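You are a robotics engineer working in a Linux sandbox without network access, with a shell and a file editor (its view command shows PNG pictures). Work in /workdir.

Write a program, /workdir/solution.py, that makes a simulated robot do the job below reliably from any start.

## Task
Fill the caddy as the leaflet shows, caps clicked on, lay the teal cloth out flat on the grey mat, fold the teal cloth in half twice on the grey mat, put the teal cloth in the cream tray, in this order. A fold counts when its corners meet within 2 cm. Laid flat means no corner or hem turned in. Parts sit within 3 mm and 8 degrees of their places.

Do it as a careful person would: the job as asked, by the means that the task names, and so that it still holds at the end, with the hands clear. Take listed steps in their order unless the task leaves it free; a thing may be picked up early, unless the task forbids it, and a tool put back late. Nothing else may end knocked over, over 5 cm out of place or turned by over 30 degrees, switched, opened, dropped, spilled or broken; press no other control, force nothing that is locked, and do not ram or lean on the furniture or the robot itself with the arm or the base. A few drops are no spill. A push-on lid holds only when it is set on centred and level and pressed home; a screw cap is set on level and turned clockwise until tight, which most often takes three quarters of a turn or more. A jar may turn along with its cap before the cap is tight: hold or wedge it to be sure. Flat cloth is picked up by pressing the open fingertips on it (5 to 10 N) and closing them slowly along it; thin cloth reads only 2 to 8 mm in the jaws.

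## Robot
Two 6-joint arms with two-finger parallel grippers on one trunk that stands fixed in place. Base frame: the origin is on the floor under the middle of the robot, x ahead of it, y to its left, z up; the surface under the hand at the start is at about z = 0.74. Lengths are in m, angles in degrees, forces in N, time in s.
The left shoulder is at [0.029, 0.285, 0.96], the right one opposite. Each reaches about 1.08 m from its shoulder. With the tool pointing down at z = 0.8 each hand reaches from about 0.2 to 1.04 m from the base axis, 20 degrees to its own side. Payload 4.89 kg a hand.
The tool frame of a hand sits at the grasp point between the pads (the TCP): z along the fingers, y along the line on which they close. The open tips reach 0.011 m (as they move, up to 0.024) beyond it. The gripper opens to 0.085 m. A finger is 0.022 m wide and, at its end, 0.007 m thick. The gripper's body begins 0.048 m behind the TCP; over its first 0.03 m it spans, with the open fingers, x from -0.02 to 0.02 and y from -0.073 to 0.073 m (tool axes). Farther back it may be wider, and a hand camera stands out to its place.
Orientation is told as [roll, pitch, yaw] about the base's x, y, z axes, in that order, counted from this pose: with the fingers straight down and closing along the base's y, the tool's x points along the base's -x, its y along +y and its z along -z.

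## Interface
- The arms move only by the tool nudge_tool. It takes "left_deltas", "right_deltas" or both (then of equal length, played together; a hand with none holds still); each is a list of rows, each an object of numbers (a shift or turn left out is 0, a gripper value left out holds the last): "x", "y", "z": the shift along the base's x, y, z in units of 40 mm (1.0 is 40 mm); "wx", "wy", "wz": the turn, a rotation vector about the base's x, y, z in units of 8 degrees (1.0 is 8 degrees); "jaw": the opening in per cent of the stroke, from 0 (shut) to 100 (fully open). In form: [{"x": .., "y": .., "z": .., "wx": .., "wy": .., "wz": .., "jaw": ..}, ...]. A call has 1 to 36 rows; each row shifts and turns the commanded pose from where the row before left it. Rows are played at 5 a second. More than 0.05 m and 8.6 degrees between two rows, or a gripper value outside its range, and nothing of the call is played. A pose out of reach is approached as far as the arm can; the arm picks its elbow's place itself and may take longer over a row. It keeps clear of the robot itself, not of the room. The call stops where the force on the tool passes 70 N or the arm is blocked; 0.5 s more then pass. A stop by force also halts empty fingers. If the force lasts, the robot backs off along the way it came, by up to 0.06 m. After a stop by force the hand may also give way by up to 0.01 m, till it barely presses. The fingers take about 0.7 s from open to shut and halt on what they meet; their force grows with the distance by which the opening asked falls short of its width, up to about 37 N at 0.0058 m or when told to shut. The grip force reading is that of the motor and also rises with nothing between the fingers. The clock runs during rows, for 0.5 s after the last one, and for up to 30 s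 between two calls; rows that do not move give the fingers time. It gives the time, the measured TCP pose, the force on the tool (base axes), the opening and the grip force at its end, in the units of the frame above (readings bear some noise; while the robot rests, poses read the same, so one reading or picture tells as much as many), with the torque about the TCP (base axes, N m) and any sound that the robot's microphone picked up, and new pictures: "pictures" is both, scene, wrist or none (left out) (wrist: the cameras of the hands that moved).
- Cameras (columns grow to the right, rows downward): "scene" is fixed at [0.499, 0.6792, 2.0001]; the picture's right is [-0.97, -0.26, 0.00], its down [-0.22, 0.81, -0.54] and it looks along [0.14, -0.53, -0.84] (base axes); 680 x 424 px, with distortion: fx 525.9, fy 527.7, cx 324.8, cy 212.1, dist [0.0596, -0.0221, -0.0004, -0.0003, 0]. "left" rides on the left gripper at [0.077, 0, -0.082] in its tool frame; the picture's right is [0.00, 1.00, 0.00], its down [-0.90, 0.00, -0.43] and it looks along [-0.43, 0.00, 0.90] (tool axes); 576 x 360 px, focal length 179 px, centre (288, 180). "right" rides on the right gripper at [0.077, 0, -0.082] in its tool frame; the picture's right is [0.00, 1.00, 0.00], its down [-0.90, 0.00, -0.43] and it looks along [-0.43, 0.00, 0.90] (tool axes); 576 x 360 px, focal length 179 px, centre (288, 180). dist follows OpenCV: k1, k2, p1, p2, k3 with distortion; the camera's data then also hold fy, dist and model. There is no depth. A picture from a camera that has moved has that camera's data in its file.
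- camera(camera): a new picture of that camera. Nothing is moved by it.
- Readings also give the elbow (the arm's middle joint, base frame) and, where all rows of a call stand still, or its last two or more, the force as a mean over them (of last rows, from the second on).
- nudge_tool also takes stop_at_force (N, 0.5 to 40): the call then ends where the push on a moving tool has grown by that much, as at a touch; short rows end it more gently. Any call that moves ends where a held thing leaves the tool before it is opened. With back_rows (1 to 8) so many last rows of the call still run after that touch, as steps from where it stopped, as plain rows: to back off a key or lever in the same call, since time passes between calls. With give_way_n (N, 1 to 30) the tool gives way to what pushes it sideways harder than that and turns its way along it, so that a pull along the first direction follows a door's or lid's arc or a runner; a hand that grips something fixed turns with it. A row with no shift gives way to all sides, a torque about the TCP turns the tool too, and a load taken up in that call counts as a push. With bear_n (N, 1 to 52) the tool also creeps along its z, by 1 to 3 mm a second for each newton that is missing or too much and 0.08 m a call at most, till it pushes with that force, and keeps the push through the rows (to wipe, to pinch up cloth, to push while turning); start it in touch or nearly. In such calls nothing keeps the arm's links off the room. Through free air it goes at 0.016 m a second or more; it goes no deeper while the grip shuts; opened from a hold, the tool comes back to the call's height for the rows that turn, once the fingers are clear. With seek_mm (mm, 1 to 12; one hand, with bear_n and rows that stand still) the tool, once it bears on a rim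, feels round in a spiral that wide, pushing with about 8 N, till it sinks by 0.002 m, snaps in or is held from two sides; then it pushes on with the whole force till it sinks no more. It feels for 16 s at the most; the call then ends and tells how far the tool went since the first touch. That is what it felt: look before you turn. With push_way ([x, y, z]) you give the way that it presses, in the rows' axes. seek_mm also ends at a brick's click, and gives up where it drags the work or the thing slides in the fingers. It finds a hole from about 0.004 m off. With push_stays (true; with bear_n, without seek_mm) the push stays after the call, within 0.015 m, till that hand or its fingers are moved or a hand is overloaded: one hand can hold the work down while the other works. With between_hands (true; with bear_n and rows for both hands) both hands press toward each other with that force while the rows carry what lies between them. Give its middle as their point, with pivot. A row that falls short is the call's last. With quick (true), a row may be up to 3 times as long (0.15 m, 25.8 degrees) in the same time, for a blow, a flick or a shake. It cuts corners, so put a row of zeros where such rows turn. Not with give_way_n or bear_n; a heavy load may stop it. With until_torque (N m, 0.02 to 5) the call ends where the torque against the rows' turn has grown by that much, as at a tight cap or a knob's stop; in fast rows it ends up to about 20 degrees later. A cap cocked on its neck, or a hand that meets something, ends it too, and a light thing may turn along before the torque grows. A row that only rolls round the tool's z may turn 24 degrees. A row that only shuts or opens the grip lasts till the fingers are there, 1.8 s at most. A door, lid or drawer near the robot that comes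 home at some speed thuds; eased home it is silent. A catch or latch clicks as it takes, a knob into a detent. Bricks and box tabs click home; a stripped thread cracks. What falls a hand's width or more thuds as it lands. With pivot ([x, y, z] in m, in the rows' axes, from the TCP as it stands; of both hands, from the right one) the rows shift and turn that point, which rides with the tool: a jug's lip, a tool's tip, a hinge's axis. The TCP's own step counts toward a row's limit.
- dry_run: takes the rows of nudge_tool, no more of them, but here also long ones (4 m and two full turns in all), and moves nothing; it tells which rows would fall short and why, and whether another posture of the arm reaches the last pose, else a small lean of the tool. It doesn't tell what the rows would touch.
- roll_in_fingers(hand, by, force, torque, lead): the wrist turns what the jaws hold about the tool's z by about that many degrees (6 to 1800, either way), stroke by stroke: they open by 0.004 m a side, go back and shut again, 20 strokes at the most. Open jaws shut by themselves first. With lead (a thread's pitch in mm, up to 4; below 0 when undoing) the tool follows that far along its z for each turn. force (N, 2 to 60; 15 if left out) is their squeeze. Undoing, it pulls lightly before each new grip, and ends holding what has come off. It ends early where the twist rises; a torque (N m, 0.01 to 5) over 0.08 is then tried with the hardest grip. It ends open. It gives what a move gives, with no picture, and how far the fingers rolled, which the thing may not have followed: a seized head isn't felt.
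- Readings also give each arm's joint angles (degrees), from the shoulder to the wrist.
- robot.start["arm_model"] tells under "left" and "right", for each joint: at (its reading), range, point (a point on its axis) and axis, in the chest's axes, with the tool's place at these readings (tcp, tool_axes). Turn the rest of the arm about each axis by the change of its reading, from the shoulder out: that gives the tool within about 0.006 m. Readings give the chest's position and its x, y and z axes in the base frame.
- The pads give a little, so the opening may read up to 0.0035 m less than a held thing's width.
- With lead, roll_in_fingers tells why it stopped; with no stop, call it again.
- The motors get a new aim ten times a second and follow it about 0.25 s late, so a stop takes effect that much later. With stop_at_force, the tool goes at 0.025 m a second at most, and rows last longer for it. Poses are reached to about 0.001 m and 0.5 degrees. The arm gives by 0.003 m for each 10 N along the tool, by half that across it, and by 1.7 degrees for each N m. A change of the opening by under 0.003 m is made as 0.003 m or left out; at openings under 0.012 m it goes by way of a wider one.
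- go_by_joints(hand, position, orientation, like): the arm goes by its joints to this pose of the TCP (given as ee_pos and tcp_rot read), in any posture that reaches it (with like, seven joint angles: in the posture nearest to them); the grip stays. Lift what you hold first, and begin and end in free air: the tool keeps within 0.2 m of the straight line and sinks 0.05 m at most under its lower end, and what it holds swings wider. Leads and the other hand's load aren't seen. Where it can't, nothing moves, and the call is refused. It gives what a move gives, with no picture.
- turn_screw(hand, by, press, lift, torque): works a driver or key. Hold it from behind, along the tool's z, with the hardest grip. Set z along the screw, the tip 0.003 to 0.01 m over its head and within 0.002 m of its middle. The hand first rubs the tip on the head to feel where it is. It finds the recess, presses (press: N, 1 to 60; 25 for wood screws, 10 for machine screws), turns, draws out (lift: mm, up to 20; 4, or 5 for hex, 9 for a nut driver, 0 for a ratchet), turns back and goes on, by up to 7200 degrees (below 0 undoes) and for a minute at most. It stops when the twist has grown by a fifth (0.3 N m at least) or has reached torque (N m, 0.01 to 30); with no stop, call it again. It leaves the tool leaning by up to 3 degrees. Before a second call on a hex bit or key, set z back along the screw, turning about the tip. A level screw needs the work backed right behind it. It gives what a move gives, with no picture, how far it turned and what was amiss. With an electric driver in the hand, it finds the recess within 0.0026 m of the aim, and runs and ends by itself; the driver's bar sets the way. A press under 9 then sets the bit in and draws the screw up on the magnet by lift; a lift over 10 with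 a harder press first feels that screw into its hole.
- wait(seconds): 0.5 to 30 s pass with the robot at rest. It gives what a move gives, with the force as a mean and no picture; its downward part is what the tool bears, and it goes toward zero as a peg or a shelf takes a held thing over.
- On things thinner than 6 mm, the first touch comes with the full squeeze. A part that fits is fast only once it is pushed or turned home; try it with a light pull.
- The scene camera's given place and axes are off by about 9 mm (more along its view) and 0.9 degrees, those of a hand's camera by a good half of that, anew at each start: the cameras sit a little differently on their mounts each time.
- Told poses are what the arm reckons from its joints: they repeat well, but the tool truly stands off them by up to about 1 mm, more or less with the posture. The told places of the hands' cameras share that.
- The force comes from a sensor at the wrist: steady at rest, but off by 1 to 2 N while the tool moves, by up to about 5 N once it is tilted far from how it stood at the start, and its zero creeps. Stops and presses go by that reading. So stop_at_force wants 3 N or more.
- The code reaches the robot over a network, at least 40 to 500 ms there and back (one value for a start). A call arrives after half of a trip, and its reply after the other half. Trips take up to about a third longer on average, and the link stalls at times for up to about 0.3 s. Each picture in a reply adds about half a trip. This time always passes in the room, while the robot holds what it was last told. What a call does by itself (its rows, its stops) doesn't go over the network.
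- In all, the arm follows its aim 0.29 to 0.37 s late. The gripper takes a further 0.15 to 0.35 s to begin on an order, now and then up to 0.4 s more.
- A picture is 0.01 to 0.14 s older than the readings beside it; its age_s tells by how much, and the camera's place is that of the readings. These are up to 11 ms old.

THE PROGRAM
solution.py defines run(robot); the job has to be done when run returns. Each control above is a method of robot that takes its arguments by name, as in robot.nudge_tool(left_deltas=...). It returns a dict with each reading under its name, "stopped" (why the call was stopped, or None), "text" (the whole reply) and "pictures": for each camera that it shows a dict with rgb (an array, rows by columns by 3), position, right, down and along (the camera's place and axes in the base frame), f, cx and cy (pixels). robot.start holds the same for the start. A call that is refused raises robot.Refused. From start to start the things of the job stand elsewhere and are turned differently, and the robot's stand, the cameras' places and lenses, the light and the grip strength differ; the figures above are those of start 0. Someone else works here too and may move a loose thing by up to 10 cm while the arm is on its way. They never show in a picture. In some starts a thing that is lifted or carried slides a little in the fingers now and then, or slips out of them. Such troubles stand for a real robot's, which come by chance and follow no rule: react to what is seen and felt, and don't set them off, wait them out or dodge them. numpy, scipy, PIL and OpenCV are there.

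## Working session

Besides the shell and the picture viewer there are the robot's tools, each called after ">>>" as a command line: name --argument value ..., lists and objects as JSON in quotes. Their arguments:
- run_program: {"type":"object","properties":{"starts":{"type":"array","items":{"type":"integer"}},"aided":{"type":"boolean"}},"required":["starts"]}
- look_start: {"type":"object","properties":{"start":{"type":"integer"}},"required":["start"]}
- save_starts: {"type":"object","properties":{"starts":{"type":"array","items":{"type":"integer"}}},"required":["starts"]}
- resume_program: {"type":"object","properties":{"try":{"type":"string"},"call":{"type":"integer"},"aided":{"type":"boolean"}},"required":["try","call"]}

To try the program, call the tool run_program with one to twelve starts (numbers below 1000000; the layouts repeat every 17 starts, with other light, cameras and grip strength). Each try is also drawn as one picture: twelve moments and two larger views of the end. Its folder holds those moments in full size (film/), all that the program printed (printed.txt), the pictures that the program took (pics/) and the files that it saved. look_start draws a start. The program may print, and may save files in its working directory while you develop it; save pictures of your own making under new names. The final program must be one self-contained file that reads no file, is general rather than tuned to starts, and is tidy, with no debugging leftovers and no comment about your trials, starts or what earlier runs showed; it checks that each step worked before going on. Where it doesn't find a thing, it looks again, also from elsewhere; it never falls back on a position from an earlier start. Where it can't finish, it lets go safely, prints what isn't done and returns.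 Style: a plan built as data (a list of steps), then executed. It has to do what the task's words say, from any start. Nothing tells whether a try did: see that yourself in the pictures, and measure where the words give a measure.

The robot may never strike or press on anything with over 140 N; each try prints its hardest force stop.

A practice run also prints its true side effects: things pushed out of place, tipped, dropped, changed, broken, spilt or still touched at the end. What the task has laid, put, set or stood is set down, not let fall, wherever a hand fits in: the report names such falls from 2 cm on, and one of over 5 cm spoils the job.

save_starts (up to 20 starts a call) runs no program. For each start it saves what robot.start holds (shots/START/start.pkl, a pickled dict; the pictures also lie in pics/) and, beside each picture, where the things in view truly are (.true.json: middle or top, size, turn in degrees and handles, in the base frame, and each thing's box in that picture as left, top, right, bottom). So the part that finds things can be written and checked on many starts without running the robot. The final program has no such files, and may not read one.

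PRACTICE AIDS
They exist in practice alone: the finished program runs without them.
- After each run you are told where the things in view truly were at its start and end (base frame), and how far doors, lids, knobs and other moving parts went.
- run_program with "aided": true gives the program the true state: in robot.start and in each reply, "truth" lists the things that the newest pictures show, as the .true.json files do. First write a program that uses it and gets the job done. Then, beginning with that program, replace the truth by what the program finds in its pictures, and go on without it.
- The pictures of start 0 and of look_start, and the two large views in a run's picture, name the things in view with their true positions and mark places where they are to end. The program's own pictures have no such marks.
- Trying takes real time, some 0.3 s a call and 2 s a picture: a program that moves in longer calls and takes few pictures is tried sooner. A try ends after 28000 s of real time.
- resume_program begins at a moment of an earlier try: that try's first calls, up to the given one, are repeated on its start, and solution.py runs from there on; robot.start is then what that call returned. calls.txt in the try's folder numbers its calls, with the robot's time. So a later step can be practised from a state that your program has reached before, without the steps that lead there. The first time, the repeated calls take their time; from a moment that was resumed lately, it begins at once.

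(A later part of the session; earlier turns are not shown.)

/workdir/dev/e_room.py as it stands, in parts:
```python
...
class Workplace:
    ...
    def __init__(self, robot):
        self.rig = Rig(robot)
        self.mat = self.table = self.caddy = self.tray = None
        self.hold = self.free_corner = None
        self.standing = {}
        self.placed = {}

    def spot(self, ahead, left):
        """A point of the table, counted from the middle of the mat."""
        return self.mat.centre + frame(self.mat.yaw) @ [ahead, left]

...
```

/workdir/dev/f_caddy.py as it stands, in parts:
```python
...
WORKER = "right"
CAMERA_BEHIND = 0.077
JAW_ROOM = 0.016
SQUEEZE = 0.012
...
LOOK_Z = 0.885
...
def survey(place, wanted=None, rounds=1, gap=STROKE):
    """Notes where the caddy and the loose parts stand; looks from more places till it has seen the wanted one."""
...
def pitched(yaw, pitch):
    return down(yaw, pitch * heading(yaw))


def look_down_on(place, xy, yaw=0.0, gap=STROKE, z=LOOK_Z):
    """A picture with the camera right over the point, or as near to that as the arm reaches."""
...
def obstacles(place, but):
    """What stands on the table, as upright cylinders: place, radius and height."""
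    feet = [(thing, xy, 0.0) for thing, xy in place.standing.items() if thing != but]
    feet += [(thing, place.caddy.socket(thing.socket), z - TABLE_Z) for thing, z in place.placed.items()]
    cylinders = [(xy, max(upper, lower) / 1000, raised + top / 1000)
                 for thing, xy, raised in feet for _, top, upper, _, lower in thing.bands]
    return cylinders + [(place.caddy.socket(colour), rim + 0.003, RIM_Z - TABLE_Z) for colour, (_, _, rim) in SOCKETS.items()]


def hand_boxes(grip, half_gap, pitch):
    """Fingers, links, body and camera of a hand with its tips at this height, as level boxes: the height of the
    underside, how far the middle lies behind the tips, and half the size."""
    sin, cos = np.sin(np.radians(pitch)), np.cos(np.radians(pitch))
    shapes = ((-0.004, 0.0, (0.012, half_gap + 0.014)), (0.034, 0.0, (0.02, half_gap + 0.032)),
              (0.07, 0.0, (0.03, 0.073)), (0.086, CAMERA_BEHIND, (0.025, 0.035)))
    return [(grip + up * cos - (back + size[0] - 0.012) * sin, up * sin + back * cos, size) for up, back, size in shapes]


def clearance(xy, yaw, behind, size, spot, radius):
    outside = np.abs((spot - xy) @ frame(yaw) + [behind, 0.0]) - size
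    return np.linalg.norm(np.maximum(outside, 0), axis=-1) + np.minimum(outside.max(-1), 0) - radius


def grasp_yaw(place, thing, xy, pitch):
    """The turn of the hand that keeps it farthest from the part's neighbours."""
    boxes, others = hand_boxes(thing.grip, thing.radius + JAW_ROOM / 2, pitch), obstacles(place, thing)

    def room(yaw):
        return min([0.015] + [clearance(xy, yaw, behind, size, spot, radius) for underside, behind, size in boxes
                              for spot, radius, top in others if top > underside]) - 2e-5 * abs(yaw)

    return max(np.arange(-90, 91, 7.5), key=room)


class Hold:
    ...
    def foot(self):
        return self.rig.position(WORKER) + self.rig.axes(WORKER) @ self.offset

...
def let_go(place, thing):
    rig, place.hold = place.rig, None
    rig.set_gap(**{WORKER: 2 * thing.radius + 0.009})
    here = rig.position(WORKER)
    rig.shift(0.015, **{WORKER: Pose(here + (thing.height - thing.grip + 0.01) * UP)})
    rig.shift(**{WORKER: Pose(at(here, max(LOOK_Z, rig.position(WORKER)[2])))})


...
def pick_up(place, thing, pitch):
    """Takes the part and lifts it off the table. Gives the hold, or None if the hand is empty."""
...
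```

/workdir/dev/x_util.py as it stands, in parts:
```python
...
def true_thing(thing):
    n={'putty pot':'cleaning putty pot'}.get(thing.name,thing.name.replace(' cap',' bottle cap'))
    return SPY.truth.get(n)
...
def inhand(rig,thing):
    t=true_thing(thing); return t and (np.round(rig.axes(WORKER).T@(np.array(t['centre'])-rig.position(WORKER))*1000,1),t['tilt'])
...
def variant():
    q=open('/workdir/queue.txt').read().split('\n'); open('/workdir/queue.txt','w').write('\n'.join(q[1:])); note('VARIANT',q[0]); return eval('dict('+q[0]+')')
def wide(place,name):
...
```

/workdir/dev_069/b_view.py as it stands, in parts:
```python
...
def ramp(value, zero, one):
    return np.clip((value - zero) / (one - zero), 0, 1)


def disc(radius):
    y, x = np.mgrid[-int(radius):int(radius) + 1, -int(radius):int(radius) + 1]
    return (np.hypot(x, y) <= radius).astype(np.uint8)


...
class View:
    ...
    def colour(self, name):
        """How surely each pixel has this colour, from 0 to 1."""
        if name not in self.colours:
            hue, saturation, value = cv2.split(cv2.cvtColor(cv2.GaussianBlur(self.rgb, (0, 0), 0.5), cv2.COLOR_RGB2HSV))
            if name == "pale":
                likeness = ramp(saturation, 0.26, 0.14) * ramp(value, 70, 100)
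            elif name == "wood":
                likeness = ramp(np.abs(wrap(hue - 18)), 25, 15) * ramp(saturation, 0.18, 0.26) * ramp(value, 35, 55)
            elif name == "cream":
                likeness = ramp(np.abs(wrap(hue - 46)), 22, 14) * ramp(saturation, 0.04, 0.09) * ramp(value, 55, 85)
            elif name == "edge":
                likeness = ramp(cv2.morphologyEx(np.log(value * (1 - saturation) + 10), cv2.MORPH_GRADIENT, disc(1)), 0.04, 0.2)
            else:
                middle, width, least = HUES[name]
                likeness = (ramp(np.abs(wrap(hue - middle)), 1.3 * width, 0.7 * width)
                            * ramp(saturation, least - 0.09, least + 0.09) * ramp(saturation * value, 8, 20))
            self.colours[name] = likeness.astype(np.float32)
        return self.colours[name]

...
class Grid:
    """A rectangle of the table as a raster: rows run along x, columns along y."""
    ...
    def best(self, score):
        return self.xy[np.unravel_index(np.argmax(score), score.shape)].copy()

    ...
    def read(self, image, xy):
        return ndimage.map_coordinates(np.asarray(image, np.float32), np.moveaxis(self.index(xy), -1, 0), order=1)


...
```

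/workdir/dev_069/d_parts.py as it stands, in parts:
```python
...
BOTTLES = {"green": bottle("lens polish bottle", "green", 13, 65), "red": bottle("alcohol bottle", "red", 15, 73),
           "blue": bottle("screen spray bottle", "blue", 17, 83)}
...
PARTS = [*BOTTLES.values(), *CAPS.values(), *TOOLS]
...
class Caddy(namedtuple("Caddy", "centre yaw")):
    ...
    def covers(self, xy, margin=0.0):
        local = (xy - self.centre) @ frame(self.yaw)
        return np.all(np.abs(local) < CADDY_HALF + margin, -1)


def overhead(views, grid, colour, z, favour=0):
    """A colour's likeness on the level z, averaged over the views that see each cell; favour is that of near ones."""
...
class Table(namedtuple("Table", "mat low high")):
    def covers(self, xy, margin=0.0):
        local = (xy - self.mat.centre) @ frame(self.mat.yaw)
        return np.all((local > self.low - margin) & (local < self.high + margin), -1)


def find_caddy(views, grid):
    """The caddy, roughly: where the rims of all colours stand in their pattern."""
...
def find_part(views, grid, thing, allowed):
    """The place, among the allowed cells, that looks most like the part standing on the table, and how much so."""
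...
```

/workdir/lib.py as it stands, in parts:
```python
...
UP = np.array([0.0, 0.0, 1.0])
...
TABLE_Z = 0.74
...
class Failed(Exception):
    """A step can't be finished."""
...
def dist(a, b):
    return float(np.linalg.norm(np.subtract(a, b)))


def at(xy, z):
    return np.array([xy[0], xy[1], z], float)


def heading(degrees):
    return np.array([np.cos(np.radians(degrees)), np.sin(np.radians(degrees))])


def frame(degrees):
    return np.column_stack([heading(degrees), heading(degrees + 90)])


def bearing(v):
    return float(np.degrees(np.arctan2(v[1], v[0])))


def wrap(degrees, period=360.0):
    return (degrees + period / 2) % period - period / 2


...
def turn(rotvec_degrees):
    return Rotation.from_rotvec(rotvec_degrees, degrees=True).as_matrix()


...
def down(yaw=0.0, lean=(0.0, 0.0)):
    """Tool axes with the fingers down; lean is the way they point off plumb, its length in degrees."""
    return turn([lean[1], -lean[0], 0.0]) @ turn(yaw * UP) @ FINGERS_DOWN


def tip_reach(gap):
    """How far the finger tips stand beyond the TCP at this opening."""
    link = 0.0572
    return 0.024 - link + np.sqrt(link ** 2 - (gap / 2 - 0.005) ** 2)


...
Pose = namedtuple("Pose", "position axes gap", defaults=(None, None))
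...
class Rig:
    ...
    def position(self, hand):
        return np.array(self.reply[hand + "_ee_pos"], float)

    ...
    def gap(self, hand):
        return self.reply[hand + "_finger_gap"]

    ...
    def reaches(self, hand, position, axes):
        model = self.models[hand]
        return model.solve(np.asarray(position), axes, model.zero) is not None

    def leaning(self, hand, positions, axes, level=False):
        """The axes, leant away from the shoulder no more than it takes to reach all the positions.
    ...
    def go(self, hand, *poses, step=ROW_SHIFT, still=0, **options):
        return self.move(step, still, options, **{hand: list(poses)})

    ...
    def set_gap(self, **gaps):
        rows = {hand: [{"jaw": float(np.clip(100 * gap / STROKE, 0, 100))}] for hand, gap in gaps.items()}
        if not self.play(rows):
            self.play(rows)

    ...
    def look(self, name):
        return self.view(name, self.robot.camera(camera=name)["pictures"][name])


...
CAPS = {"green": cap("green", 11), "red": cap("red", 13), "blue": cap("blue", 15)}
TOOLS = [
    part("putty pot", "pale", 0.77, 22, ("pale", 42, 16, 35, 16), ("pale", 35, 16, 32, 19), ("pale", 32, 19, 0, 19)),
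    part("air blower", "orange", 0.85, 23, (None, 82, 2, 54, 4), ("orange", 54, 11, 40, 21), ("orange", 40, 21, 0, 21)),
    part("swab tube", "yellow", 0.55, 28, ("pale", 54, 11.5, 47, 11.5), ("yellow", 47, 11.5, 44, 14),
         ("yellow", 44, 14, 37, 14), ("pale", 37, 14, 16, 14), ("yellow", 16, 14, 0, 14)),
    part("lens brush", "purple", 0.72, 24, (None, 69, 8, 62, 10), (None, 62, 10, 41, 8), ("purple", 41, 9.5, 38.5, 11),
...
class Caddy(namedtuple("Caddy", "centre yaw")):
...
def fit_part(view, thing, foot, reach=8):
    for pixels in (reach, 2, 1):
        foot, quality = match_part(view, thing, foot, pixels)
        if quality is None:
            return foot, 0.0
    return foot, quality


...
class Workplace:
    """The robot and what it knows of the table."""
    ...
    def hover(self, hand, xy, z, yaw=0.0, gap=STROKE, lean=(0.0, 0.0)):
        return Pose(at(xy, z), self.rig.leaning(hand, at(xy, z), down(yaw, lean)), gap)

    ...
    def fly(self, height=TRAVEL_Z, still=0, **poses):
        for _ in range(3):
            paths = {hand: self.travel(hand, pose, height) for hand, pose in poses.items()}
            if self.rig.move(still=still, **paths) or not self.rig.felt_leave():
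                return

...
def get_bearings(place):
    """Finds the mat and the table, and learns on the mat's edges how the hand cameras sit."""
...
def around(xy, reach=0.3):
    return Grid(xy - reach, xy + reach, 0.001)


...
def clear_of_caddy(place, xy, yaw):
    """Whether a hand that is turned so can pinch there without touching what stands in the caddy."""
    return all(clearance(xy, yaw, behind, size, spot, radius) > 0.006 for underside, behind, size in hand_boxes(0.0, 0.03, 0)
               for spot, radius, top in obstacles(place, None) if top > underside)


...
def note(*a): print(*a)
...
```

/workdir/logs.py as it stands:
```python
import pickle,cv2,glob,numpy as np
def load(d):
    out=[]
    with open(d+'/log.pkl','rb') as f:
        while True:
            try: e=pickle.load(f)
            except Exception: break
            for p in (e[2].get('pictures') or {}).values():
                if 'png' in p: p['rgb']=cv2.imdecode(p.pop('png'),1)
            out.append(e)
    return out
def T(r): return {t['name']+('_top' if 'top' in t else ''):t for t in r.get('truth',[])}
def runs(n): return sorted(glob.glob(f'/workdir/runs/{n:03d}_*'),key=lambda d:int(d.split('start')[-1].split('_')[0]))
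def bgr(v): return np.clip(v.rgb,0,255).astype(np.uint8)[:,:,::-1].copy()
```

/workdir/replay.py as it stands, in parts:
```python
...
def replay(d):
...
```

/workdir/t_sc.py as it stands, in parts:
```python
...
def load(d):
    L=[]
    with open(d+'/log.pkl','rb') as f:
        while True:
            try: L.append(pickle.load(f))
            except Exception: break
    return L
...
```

```bash
cd /workdir; sed -n '/^78 /,/^112 /p' runs/070_start124/log.txt | cut -c1-230; python3 - <<'E'
import pickle
L=[]
with open('/workdir/runs/070_start124/log.pkl','rb') as f:
    while True:
        try: L.append(pickle.load(f))
        except Exception: break
for t in L[87][2]['truth']: 
    if 'screen' in t['name'] or 'blue' in t['name'] or 'blower' in t['name']: print(t)
print(L[0][2]['arm_model']['right']['range'], L[0][2]['arm_model']['right']['point'], L[0][2]['arm_model']['right']['tcp'])
E
cat replay.py
```

```text
78 120.7 nudge fly<look_from  R [0.9454, -0.3748, 0.8849] [-0.1, 0.1, 0.0] F[-0.2, 0.7, -0.5] g0.0852 0.0 
79  camer look_from<look_down_on right 
# 79 sits screen spray bottle [-3.3858 -1.0837] 0.42 ([0.79, -0.337, 0.757], 90, 0.739)
80 122.9 nudge fly<look_from  R [0.8994, -0.315, 0.9054] [-0.1, 0.0, 0.0] F[0.1, -0.3, -0.1] g0.0852 0.1 
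81  camer look_from<look_down_on right 
# 81 sits screen spray bottle [-10.0379   3.5584] 0.45 ([0.79, -0.337, 0.757], 90, 0.739)
82 124.8 nudge fly<look_from  R [0.9219, -0.2146, 0.9045] [0.2, -0.2, 0.0] F[-1.2, -0.3, -0.6] g0.0852 0.1 
83  camer look_from<look_down_on right 
# 83 sits screen spray bottle [-9.1325 10.0735] 0.46 ([0.79, -0.337, 0.757], 90, 0.739)
84 126.8 nudge fly<look_from  R [0.946, -0.3136, 0.8855] [-0.1, 0.2, -0.1] F[-0.7, 0.1, -0.4] g0.0504 0.0 
85  camer look_from<look_down_on right 
# 85 pick screen spray bottle 0.0 [ 0.8557 -0.3223  0.74  ] 0.04 [65.7 14.7]
86 129.8 nudge fly<look_from  R [0.7433, -0.2335, 0.9604] [0.0, -0.1, -0.1] F[0.2, -0.1, -0.7] g0.0852 0.1 
87  camer look_from<survey right 
88 132.2 nudge fly<look_from  R [0.7442, -0.4054, 0.9597] [0.1, -0.1, -0.1] F[0.2, 0.1, -0.4] g0.0852 0.1 
89  camer look_from<survey right 
90 134.3 nudge fly<look_from  R [0.7452, -0.5635, 0.9603] [0.1, 0.0, 0.4] F[-0.3, 1.0, -0.8] g0.0852 0.1 
91  camer look_from<survey right 
92 136.6 nudge fly<look_from  R [0.8743, -0.454, 0.9688] [0.0, 0.1, -0.1] F[-0.1, -0.4, -0.1] g0.0852 0.1 
93  camer look_from<survey right 
# 93 survey screen spray bottle [ 0.9751 -0.2938] 0.18 [185.1  43.2]
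# 93 survey green cap [ 0.8239 -0.2616] 0.88 [-0.1  1.4]
# 93 survey red cap [ 0.6465 -0.4668] 0.83 [-0.5 -0.8]
# 93 survey blue cap [ 0.6517 -0.3929] 0.9 [-0.3 -0.9]
# 93 survey putty pot [ 0.6548 -0.2816] 0.82 [-1.2  0.4]
# 93 survey air blower [ 0.7818 -0.5616] 0.9 [ 0.8 -1.6]
# 93 survey swab tube [ 0.868  -0.5212] 0.73 [ 1.  -1.2]
# 93 survey lens brush [ 0.7546 -0.3893] 0.84 [-0.4 -0.3]
94 141.8 nudge fly<look_from  R [0.8538, -0.2341, 0.9509] [0.0, 0.0, -0.1] F[-0.2, -0.7, 0.2] g0.0852 0.1 
95  camer look_from<survey right 
96 144.1 nudge fly<look_from  R [0.7332, -0.0842, 0.9499] [0.0, 0.0, -0.1] F[-0.2, -0.6, -0.1] g0.0852 0.0 
97  camer look_from<survey right 
98 146.8 nudge fly<look_from  R [0.6935, -0.3239, 0.9204] [0.1, 0.0, -0.1] F[-0.2, -0.1, -0.3] g0.0852 0.1 
99  camer look_from<survey right 
100 149.1 nudge fly<look_from  R [0.6949, -0.4948, 0.9191] [0.0, 0.1, 0.4] F[0.1, 0.7, -0.4] g0.0852 0.1 
101  camer look_from<survey right 
102 151.7 nudge fly<look_from  R [0.8644, -0.5933, 0.9499] [-0.3, 0.0, -0.1] F[-0.3, 0.1, -0.6] g0.0852 0.1 
103  camer look_from<survey right 
# 103 survey screen spray bottle [0.6041 0.1233] 0.14 [-185.9  460.3]
# 103 survey green cap [ 0.824  -0.2619] 0.9 [0.  1.1]
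# 103 survey red cap [ 0.6465 -0.4671] 0.87 [-0.5 -1.1]
# 103 survey blue cap [ 0.6519 -0.3932] 0.93 [-0.1 -1.2]
# 103 survey putty pot [ 0.6551 -0.2819] 0.84 [-0.9  0.1]
# 103 survey air blower [ 0.7817 -0.5633] 0.9 [ 0.7 -3.3]
# 103 survey swab tube [ 0.8682 -0.5212] 0.78 [ 1.2 -1.2]
# 103 survey lens brush [ 0.7546 -0.3894] 0.87 [-0.4 -0.4]
104 158.9 nudge fly<look_from  R [0.8341, -0.3641, 0.9204] [0.2, -0.1, -0.2] F[-0.1, -0.3, -0.6] g0.0852 0.0 
105  camer look_from<survey right 
106 161.6 nudge fly<look_from  R [0.8835, -0.1142, 0.9603] [0.0, -0.1, 0.3] F[0.0, -0.3, -0.6] g0.0852 0.0 
107  camer look_from<survey right 
108 163.9 nudge fly<look_from  R [0.7729, 0.0456, 0.9799] [-0.1, -0.3, -0.2] F[0.4, -0.3, -0.3] g0.0852 0.1 
109  camer look_from<survey right 
# 109 survey screen spray bottle [ 1.0949 -0.3592] -0.07 [304.9 -22.2]
# 109 survey green cap [ 0.824  -0.2621] 0.9 [0.  0.9]
# 109 survey red cap [ 0.6465 -0.4671] 0.87 [-0.5 -1.1]
# 109 survey blue cap [ 0.6519 -0.3932] 0.93 [-0.1 -1.2]
# 109 survey putty pot [ 0.6552 -0.2821] 0.84 [-0.8 -0.1]
# 109 survey air blower [ 0.7814 -0.5623] 0.92 [ 0.4 -2.3]
# 109 survey swab tube [ 0.8682 -0.522 ] 0.8 [ 1.2 -2. ]
# 109 survey lens brush [ 0.7545 -0.3906] 0.87 [-0.5 -1.6]
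110 172.9 nudge fly<let_cloth_go  L [0.7126, 0.2952, 0.9501] [-0.2, 0.1, -0.1] F[0.3, 0.0, 0.0] g0.0852 0.0 
111 175.9 nudge fly<let_cloth_go  R [0.7142, -0.3651, 0.9503] [0.2, 0.1, -0.2] F[-0.3, -0.4, -0.2] g0.0852 0.0 
112 177.5 nudge fly<withdraw  L [0.6612, 0.3459, 0.9997] [-0.1, 0.0, -0.1] F[0.3, 0.0, -0.4] g0.0852 0.1 R [0.6644, -0.4144, 0.9996] [0.1, 0.1, 0.3] F[0.2, 0.7, -0.7] g0.0852 0.2 
{'name': 'screen spray bottle', 'centre': [0.79, -0.337, 0.757], 'size': [0.034, 0.034, 0.083], 'yaw': 109.0, 'tilt': 90, 'foot_top_z': [0.739, 0.775]}
{'name': 'air blower', 'centre': [0.781, -0.56, 0.781], 'size': [0.042, 0.042, 0.082], 'yaw': 139.0, 'tilt': 0, 'foot_top_z': [0.74, 0.822]}
{'name': 'blue bottle cap', 'centre': [0.652, -0.392, 0.75], 'size': [0.03, 0.03, 0.02], 'yaw': -123.0, 'tilt': 0, 'foot_top_z': [0.74, 0.76]}
[[-170.0, 170.0], [-95.0, 112.0], [0.0, 0.0], [2.0, 164.0], [-66.0, 273.0], [-170.0, 170.0], [-175.0, 175.0]] [[0.06, -0.42, 0.0], [0.0736, -0.2827, 0.0], [0.0736, -0.2827, 0.0], [0.1004, -0.417, 0.4231], [0.4728, -0.4539, 0.3064], [0.4853, -0.3276, 0.3064], [0.5848, -0.3376, 0.2064]] [0.5847, -0.3378, 0.0643]
import logs,lib,numpy as np
from lib import *
lib.note=lambda *a:None
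def replay(d):
    L=logs.load(d)
    class Fake:
        start=L[0][2]; n=0
        def __getattr__(s,name):
            def call(**k):
                s.n+=1; return L[s.n][2]
            return call
    place=Workplace(Fake()); get_bearings(place)
    def view(n):
        (name,pic),=L[n][2]['pictures'].items()
        k=max(i for i in range(n) if 'left_finger_gap' in L[i][2])
        return View(pic,place.rig.cameras[name],L[k][2][name+'_finger_gap'] if name!='scene' else None)
    return place,L,view
```

```bash
cd /workdir; cat > t_v.py <<'E'
from replay import *
place,L,view=replay('runs/070_start124')
ims=[view(n).rgb[40:300,130:450] for n in (89,99,101,105)]
im=np.vstack([np.hstack(ims[:2]),np.hstack(ims[2:])])
cv2.imwrite('v/a.png',cv2.resize(np.clip(im,0,255).astype(np.uint8)[...,::-1],None,fx=2,fy=2,interpolation=cv2.INTER_CUBIC))
print(place.table)
E
python3 t_v.py; cat logs.py | head -20
```

```text
Table(mat=Square(centre=array([ 0.83310122, -0.03403264]), yaw=np.float64(0.16622164580164017)), low=array([-0.23359673, -0.6148281 ]), high=array([0.46049601, 0.58017638]))
import pickle,cv2,glob,numpy as np
def load(d):
    out=[]
    with open(d+'/log.pkl','rb') as f:
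        while True:
            try: e=pickle.load(f)
            except Exception: break
            for p in (e[2].get('pictures') or {}).values():
                if 'png' in p: p['rgb']=cv2.imdecode(p.pop('png'),1)
            out.append(e)
    return out
def T(r): return {t['name']+('_top' if 'top' in t else ''):t for t in r.get('truth',[])}
def runs(n): return sorted(glob.glob(f'/workdir/runs/{n:03d}_*'),key=lambda d:int(d.split('start')[-1].split('_')[0]))
def bgr(v): return np.clip(v.rgb,0,255).astype(np.uint8)[:,:,::-1].copy()
```

View /workdir/v/a.png

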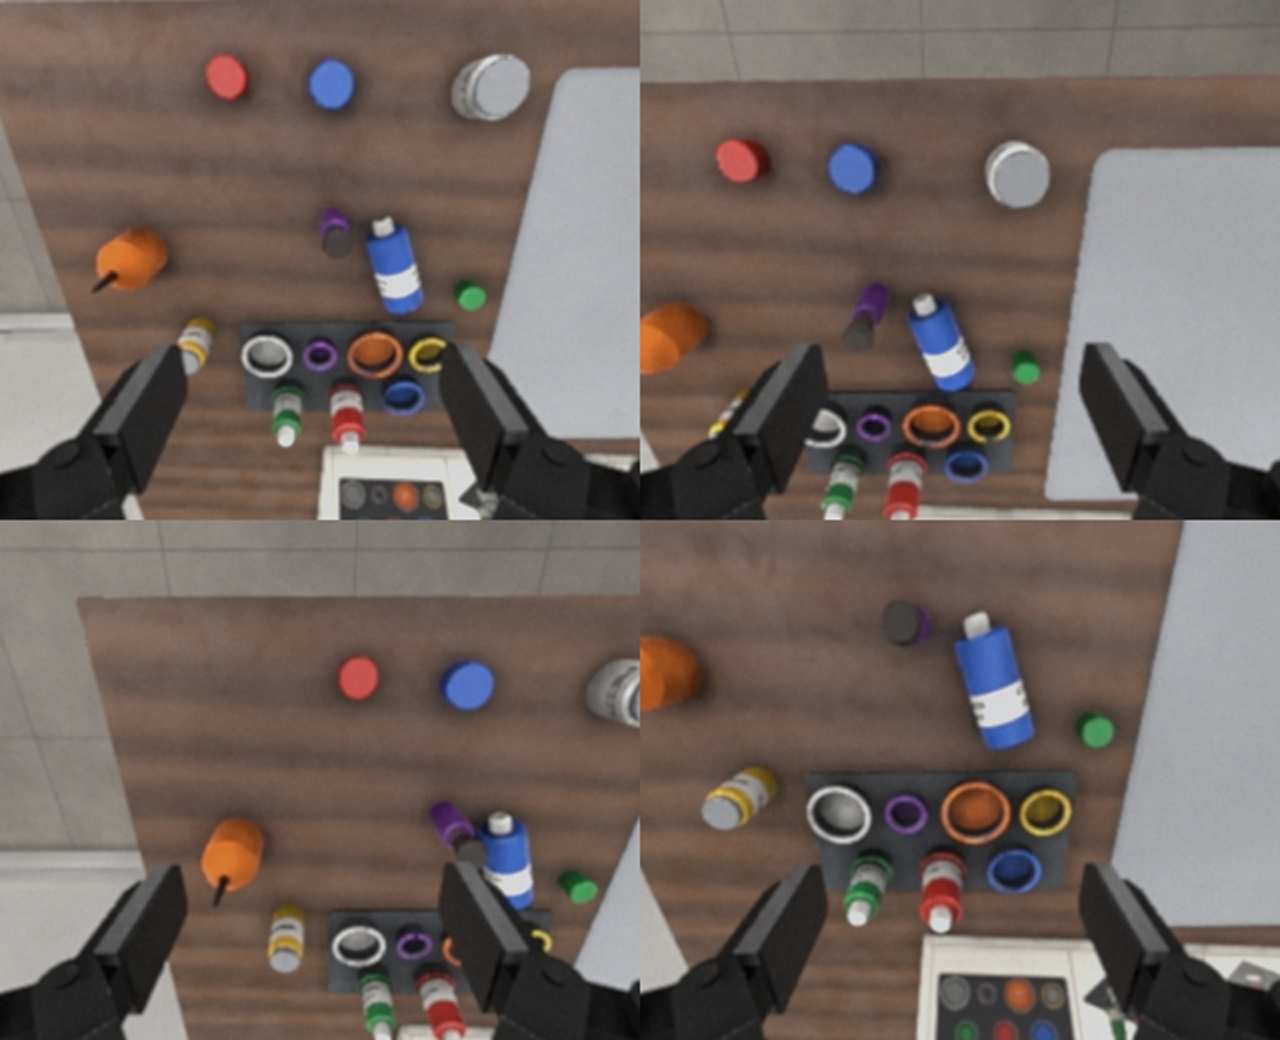

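```bash
cd /workdir; cp -r dev dev_070; python3 - <<'E'
import re
def sub(f,a,b):
    s=open(f).read(); assert s.count(a)==1,(f,a,s.count(a)); open(f,'w').write(s.replace(a,b))
sub('dev/b_view.py','''            elif name == "edge":''','''            elif name == "dark":
                likeness = ramp(value, 95, 70) * ramp(saturation * value, 26, 16)
            elif name == "edge":''')
sub('dev/e_room.py','''        self.standing = {}
        self.placed = {}''','''        self.standing, self.lying, self.placed = {}, {}, {}''')
s=open('dev/d_parts.py').read().rstrip('\n')
s+='''


# A part on its side has its top pointing the way of angle. One on its head has no angle.
Fallen = namedtuple("Fallen", "middle angle")


def find_fallen(views, grid, thing, allowed=1.0, floor=TABLE_Z):
    """The place that looks most like the part lying on its side, and how much so."""
    reach = int((thing.height / 2 + thing.radius) / grid.cell)
    offsets = np.stack(np.mgrid[-reach:reach + 1, -reach:reach + 1], -1) * grid.cell
    images = {colour: overhead(views, grid, colour or "dark", floor + thing.radius, 6) for colour, *_ in thing.bands}

    def total(colour, mask):
        return cv2.filter2D(images[colour], -1, mask.astype(np.float32), borderType=cv2.BORDER_CONSTANT)

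    found = []
    for angle in np.arange(0, 360, 7.5):
        along, beside = np.moveaxis(1000 * (offsets @ frame(angle) + [thing.height / 2, 0.0]), -1, 0)
        layers = dict.fromkeys(images, False)
        for colour, top, upper, bottom, lower in thing.bands:
            layers[colour] |= (bottom <= along) & (along < top) & (np.abs(beside) < np.interp(along, [bottom, top], [lower, upper]))
        near = cv2.dilate(sum(layers.values()).astype(np.uint8), disc(0.005 / grid.cell))
        score = np.average([2 * total(colour, layer) / (total(colour, near) + layer.sum()) for colour, layer in layers.items()],
                           0, [np.sqrt(layer.sum()) for layer in layers.values()]) * allowed
        found.append((score.max(), angle, grid.best(score)))
    quality, angle, xy = max(found, key=lambda f: f[0])
    return Fallen(at(xy, floor + thing.radius), angle), float(quality)


'''
open('dev/d_parts.py','w').write(s)
E
cat > t_v.py <<'E'
from replay import *
import time
place,L,view=replay('runs/070_start124')
grid=place.grid(0.002); grid = Grid(grid.low, (grid.xy[-1, -1, 0], place.spot(0, 0.2)[1]), grid.cell)
vs=[view(n) for n in (87,89,91,93)]
place.caddy=find_caddy(vs,grid)
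allowed=place.table.covers(grid.xy) & ~place.caddy.covers(grid.xy) & ((grid.xy - place.mat.centre) @ heading(place.mat.yaw) < 0.17)
for t in PARTS:
    t0=time.time(); f,q=find_fallen(vs,grid,t,allowed); print(t.name,f.middle.round(3),f.angle,round(q,2),'standing',round(find_part(vs,grid,t,allowed)[1],2),round(time.time()-t0,2))
f,q=find_fallen([view(105)],around(np.array([.79,-.337]),.08),BOTTLES['blue']); print(f,q)
E
./mk.sh dev/x_util.py && python3 t_v.py
```

```text
lens polish bottle [ 0.972 -0.432  0.753] 202.5 0.45 standing 0.23 1.69
alcohol bottle [ 0.972 -0.364  0.755] 225.0 0.47 standing 0.17 1.77
screen spray bottle [ 0.79  -0.338  0.757] 195.0 0.78 standing 0.18 1.96
green cap [ 0.824 -0.264  0.751] 0.0 0.82 standing 0.88 0.62
red cap [ 0.646 -0.468  0.753] 45.0 0.79 standing 0.83 0.62
blue cap [ 0.652 -0.392  0.755] 90.0 0.84 standing 0.9 0.63
putty pot [ 0.656 -0.286  0.759] 270.0 0.9 standing 0.82 0.8
air blower [ 0.788 -0.548  0.761] 67.5 0.72 standing 0.9 1.78
swab tube [ 0.868 -0.524  0.754] 337.5 0.43 standing 0.73 1.46
lens brush [ 0.754 -0.386  0.751] 75.0 0.56 standing 0.84 1.33
Fallen(middle=array([ 0.789, -0.338,  0.757]), angle=np.float64(195.0)) 0.8514410092231384
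```

```bash
cd /workdir; python3 - <<'E'
def sub(f,a,b):
    s=open(f).read(); assert s.count(a)==1,(f,a,s.count(a)); open(f,'w').write(s.replace(a,b))
f='dev/f_caddy.py'
sub(f,'''    """Fingers, links, body and camera of a hand with its tips at this height, as level boxes: the height of the
    underside, how far the middle lies behind the tips, and half the size."""''','''    """Fingers, links, body, camera and wrist of a hand with its tips at this height, as level boxes: the height of
    the underside, how far the middle lies behind the tips, and half the size."""''')
sub(f,'''              (0.07, 0.0, (0.03, 0.073)), (0.086, CAMERA_BEHIND, (0.025, 0.035)))
    return [(grip + up * cos - (back + size[0] - 0.012) * sin, up * sin + back * cos, size) for up, back, size in shapes]''',
'''              (0.07, 0.0, (0.03, 0.073)), (0.086, CAMERA_BEHIND, (0.025, 0.035)), (0.13, 0.0, (0.045, 0.05)),
              (0.2, 0.0, (0.06, 0.06)))
    return [(grip + up * cos - back * sin - (size[0] - 0.012) * abs(sin), up * sin + back * cos, size)
            for up, back, size in shapes]''')
sub(f,'''    return cylinders + [(place.caddy''','''    cylinders += [(fallen.middle[:2], thing.height / 2, 2 * thing.radius) for thing, fallen in place.lying.items() if thing != but]
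    return cylinders + [(place.caddy''')
sub(f,'''def grasp_yaw(place, thing, xy, pitch):
    """The turn of the hand that keeps it farthest from the part's neighbours."""
    boxes, others = hand_boxes(thing.grip, thing.radius + JAW_ROOM / 2, pitch), obstacles(place, thing)

    def room(yaw):
        return min([0.015] + [clearance(xy, yaw, behind, size, spot, radius) for underside, behind, size in boxes
                              for spot, radius, top in others if top > underside]) - 2e-5 * abs(yaw)

    return max(np.arange(-90, 91, 7.5), key=room)
''','''def room(others, boxes, xy, yaw):
    """How far the boxes of a hand stay from the obstacles."""
    return np.min([clearance(xy, yaw, behind, size, spot, radius) for underside, behind, size in boxes
                   for spot, radius, top in others if top > underside] or [np.inf], 0)


def grasp_yaw(place, thing, xy, pitch):
    """The turn of the hand that keeps it farthest from the part's neighbours."""
    boxes, others = hand_boxes(thing.grip, thing.radius + JAW_ROOM / 2, pitch), obstacles(place, thing)
    return max(np.arange(-90, 91, 7.5), key=lambda yaw: min(room(others, boxes, xy, yaw), 0.015) - 2e-5 * abs(yaw))
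''')
sub('dev/g_cloth.py','''    return all(clearance(xy, yaw, behind, size, spot, radius) > 0.006 for underside, behind, size in hand_boxes(0.0, 0.03, 0)
               for spot, radius, top in obstacles(place, None) if top > underside)''','''    return room(obstacles(place, None), hand_boxes(0.0, 0.03, 0), xy, yaw) > 0.006''')
open('dev/f_fallen.py','w').write('''# ---------------------------------------------------------------- standing a fallen part up

SLANT = 35
INSIDE_TIPS = 0.006


def free_spot(place, thing, near, attitudes):
    """A point of the bare table and a yaw, at which the hand has room to slant both ways and reaches these attitudes,
    which are given for a yaw of zero."""
    rig, others = place.rig, obstacles(place, thing)
    spots = np.array([place.spot(x, y) for x in np.arange(-0.2, 0.1, 0.02) for y in np.arange(-0.6, -0.23, 0.02)])
    spots = spots[place.table.covers(spots, -0.06)]
    boxes = [(0.0, 0.0, (0.06, 0.04))] + [box for pitch in (SLANT, SLANT - 90) for box in hand_boxes(0.008, 0.03, pitch)]
    found = []
    for yaw in (-105, -90, -75, 75, 90, 105):
        scores = np.minimum(room(others, boxes, spots, yaw), 0.025) - 0.02 * np.linalg.norm(spots - near, axis=1)
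        found += [(score, xy, yaw) for score, xy in zip(scores, spots)
                  if abs(wrap(yaw - bearing(xy - rig.models[WORKER].points[0, :2]) - 90, 180)) < 12]
    for score, xy, yaw in sorted(found, key=lambda f: -f[0]):
        if all(rig.reaches(WORKER, at(xy, z), turn(yaw * UP) @ axes) for axes in attitudes for z in (TABLE_Z, LOOK_Z)):
            note('spot', round(score, 3), xy, yaw)  #DEV
            return xy, yaw
    raise Failed(f"there is no room to stand the {thing.name} up")


def tip_up(place, thing, fallen):
    """Takes a fallen part with the hand slanting from over its top, and sets it down turned up by a quarter turn.
    One that can't be taken so is laid down where and as it can."""
    rig, xy, along = place.rig, fallen.middle[:2], max(0.014, 0.42 * thing.height)
    if fallen.angle is None:
        yaw, point, slanted = grasp_yaw(place, thing, xy, SLANT), fallen.middle + 0.002 * UP, True
    else:
        yaw, point = wrap(fallen.angle + 180), fallen.middle + at((along - thing.height / 2) * heading(fallen.angle), 0)
        slanted = abs(yaw) < 125 and room(obstacles(place, thing), hand_boxes(0.008, thing.radius + JAW_ROOM / 2, SLANT), point[:2], yaw) > 0.002
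    slanted = slanted and rig.reaches(WORKER, at(point, LOOK_Z), pitched(yaw, SLANT))
    axes = pitched(yaw, SLANT) if slanted else rig.leaning(WORKER, [point, at(point, LOOK_Z)], down(wrap(yaw, 180)), True)
    after = pitched(0.0, SLANT - 90) if slanted else turn(-yaw * UP) @ axes
    spot, last = free_spot(place, thing, xy, (after, pitched(0.0, SLANT)))
    after, rests = turn(last * UP) @ after, fallen.angle is None or not slanted

    grasp = at(point, max(point[2], TABLE_Z + 0.013)) - (tip_reach(2 * thing.radius) - INSIDE_TIPS) * axes[:, 2]
    place.fly(LOOK_Z, 1, **{WORKER: Pose(grasp + (thing.radius + 0.012) * UP, axes, 2 * thing.radius + JAW_ROOM)})
    short = lower(place, grasp, 0.002)
    offset = axes.T @ (point - rig.position(WORKER))
    rig.set_gap(**{WORKER: 2 * thing.radius - SQUEEZE})
    note('tip_up', thing.name, slanted, round(yaw), round(1000 * short, 1), rig.gap(WORKER), inhand(rig, thing))  #DEV
    rig.go(WORKER, Pose(at(grasp, LOOK_Z - 0.02)), step=0.015, still=1)
    if not grips(rig, thing):
        return let_go(place, thing)
    goal = at(spot, TABLE_Z + (thing.radius if rests else along)) - after @ offset
    way = [Pose(at(grasp, LOOK_Z - 0.02), down(yaw)), Pose(at(goal, LOOK_Z - 0.02), down(last))] * bool(slanted)
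    rig.go(WORKER, *way, Pose(at(goal, LOOK_Z - 0.02), after), Pose(goal + 0.015 * UP), step=0.02, still=1)
    if grips(rig, thing):
        short = lower(place, goal - 0.012 * UP, 0.02)
        note('set', round(1000 * short - 12, 1), rig.reply['stopped'])  #DEV
        if rests:
            place.lying[thing] = Fallen(at(spot, TABLE_Z + thing.radius), last + 180)
        else:
            place.standing[thing] = spot
    let_go(place, thing)
    rig.go(WORKER, place.hover(WORKER, spot, LOOK_Z + 0.02, rig.yaw(WORKER), None))


def grips(rig, thing):
    return 0.0015 - SQUEEZE < rig.gap(WORKER) - 2 * thing.radius < 0.003


''')
open('dev/x_top.py','w').write('''
def true_state(place,thing):
    t=true_thing(thing); return t['tilt'], np.array(t['centre'])
def topple(place,thing,rng):
    rig=place.rig
    hold=pick_up(place,thing,0)
    if hold is None: return
    xy=hold.foot()[:2]; yaw=rig.yaw(WORKER)
    if rng.random()<.5 or thing in CAPS.values():
        g=place.caddy.centre+[-.11,rng.uniform(-.1,.1)]
        if min(dist(g,p) for p in place.standing.values())>.06 and rig.reaches(WORKER,at(g,.87),down()): xy=g
    lean=rng.uniform(32,50)*heading(rng.uniform(-120,120)); ax=down(yaw,lean)
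    z=.74+thing.grip+(rng.uniform(.05,.08) if thing in CAPS.values() else .03)
    if not rig.reaches(WORKER,at(xy,z),ax): ax=down(yaw,[40,0])
    rig.go(WORKER,Pose(at(rig.position(WORKER),.87)),Pose(at(xy,.87),ax),Pose(at(xy,max(z,.80))))
    rig.set_gap(right=.06); place.hold=None
    rig.go(WORKER,Pose(at(xy,.9)))
def run(robot):
    place=Workplace(robot); rig=place.rig
    get_bearings(place); survey(place)
    v=variant(); rng=np.random.default_rng(v['seed']); things=[PARTS[k] for k in v['parts']]
    for t in things: topple(place,t,rng)
    rig.look('scene'); note('STATE',[(t.name,true_state(place,t)) for t in things])
    survey(place)
    for t in things:
        if true_state(place,t)[0]>20:
            place.standing.pop(t,None); place.lying[t]=Fallen(true_state(place,t)[1],0.0)
    for t in things:
        memory=None
        for k in range(5):
            if rig.reply['time']>330: break
            tilt,c=true_state(place,t)
            if c[2]<.7: break
            view=look_down_on(place,c[:2]); tilt,c=true_state(place,t)
            fallen,q=find_fallen([view],around(c[:2],.08),t)
            note('LOOK',t.name,tilt,c,true_thing(t)['yaw'],'fallen',fallen.middle,fallen.angle,round(q,2),'standing',round(fit_part(view,t,at(c,TABLE_Z),14)[1],2))
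            if t in CAPS.values():
                look_down_on(place,c[:2]-[.07,0]); note('SIDE',t.name,tilt,c)
            place.lying.pop(t,None); place.standing.pop(t,None)
            if tilt<20: place.standing[t]=c[:2]; break
            if tilt>160: fallen=Fallen(c,None)
            elif memory is not None and t in CAPS.values(): fallen=fallen._replace(angle=memory.angle+wrap(fallen.angle-memory.angle,180))
            tip_up(place,t,fallen); memory=place.lying.get(t)
            rig.look('scene')
    note('FINAL',[(t.name,true_state(place,t)) for t in things])
''')
q=[[3,2],[4,7],[5,9],[3,8],[4,6],[5,0],[1,3],[7,5],[9,4],[8,2,3],[6,4],[0,9,5]]
open('queue.txt','w').write('\n'.join(f'seed={i},parts={p}' for i,p in enumerate(q)))
E
./mk.sh dev/x_util.py dev/x_top.py && python3 undef.py; cat t_mock.py | head -40; python3 - <<'E'
from replay import *
import time
place,L,view=replay('runs/070_start124')
place.caddy=Caddy(place.spot(.083,-.34),0)
place.standing={CAPS['green']:np.array([.824,-.262]),CAPS['red']:np.array([.646,-.467]),CAPS['blue']:np.array([.652,-.393]),TOOLS[0]:np.array([.655,-.282]),TOOLS[1]:np.array([.78,-.56]),TOOLS[2]:np.array([.868,-.52]),TOOLS[3]:np.array([.755,-.39])}
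lib.note=print
t=time.time(); print(free_spot(place,BOTTLES['blue'],np.array([.79,-.33]),(pitched(0,-55),pitched(0,35))),time.time()-t)
E
```

```text
undefined {'opener'}
import sys,copy,logs,numpy as np,solution as S
from solution import *
S.keep=lambda *a:None
d='runs/069_start118'; L=logs.load(d)
class Mock:
    start=L[0][2]; n=0; replay=True; pics=[]
    class Refused(Exception): pass
    def camera(s,camera):
        if s.replay: s.n+=1; return L[s.n][2]
        k=s.pics.pop(0) if len(s.pics)>1 else s.pics[0]; return {'pictures':{camera:list(L[k][2]['pictures'].values())[0]}}
    def nudge_tool(s,**k):
        if s.replay: s.n+=1; s.r=dict(L[s.n][2]); return s.r
        r=s.r=dict(s.r); r['time']+=1; r['stopped']=None; r['text']=''
        for h in HANDS:
            rows=k.get(h+'_deltas',[]); assert len(rows)<=36
            for row in rows:
                v=np.array([row.get(a,0) for a in('x','y','z','wx','wy','wz')],float); assert np.linalg.norm(v[:3])*.04<=.05 and np.linalg.norm(v[3:])*8<=8.6
                r[h+'_ee_pos']=list(np.array(r[h+'_ee_pos'])+v[:3]*.04)
                r[h+'_tcp_rot']=list((Rotation.from_rotvec(v[3:]*8,degrees=True)*Rotation.from_euler('xyz',r[h+'_tcp_rot'],degrees=True)).as_euler('xyz',degrees=True))
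                if 'jaw' in row: r[h+'_finger_gap']=max(row['jaw']*.00085,.003)
        return r
m=Mock(); place=Workplace(m)
class Spy: truth=logs.T(L[244][2]); note=staticmethod(print)
S.SPY=Spy
get_bearings(place); fake_caddy(place); m.replay=False
cams=[(i,list(e[2]['pictures'])[0]) for i,e in enumerate(L) if e[0]=='camera' and i>195]; print(cams)
def T(f,pics,*a):
    m.pics=list(pics)
    try: print(f.__name__,'->',f(place,*a))
    except (Lost,Failed) as e: print(f.__name__,repr(e))
import builtins; builtins.T=T; builtins.place=place; builtins.m=m
exec(open(sys.argv[1]).read())Traceback (most recent call last):
  File "<stdin>", line 35, in <module>
  File "<stdin>", line 2, in sub
AssertionError: ('dev/g_cloth.py', '    return all(clearance(xy, yaw, behind, size, spot, radius) > 0.006 for underside, behind, size in hand_boxes(0.0, 0.03, 0)\n               for spot, radius, top in obstacles(place, None) if top > underside)', 0)
cat: dev/x_top.py: No such file or directory
Traceback (most recent call last):
  File "<stdin>", line 7, in <module>
NameError: name 'free_spot' is not defined. Did you mean: 'fold_spot'?
```

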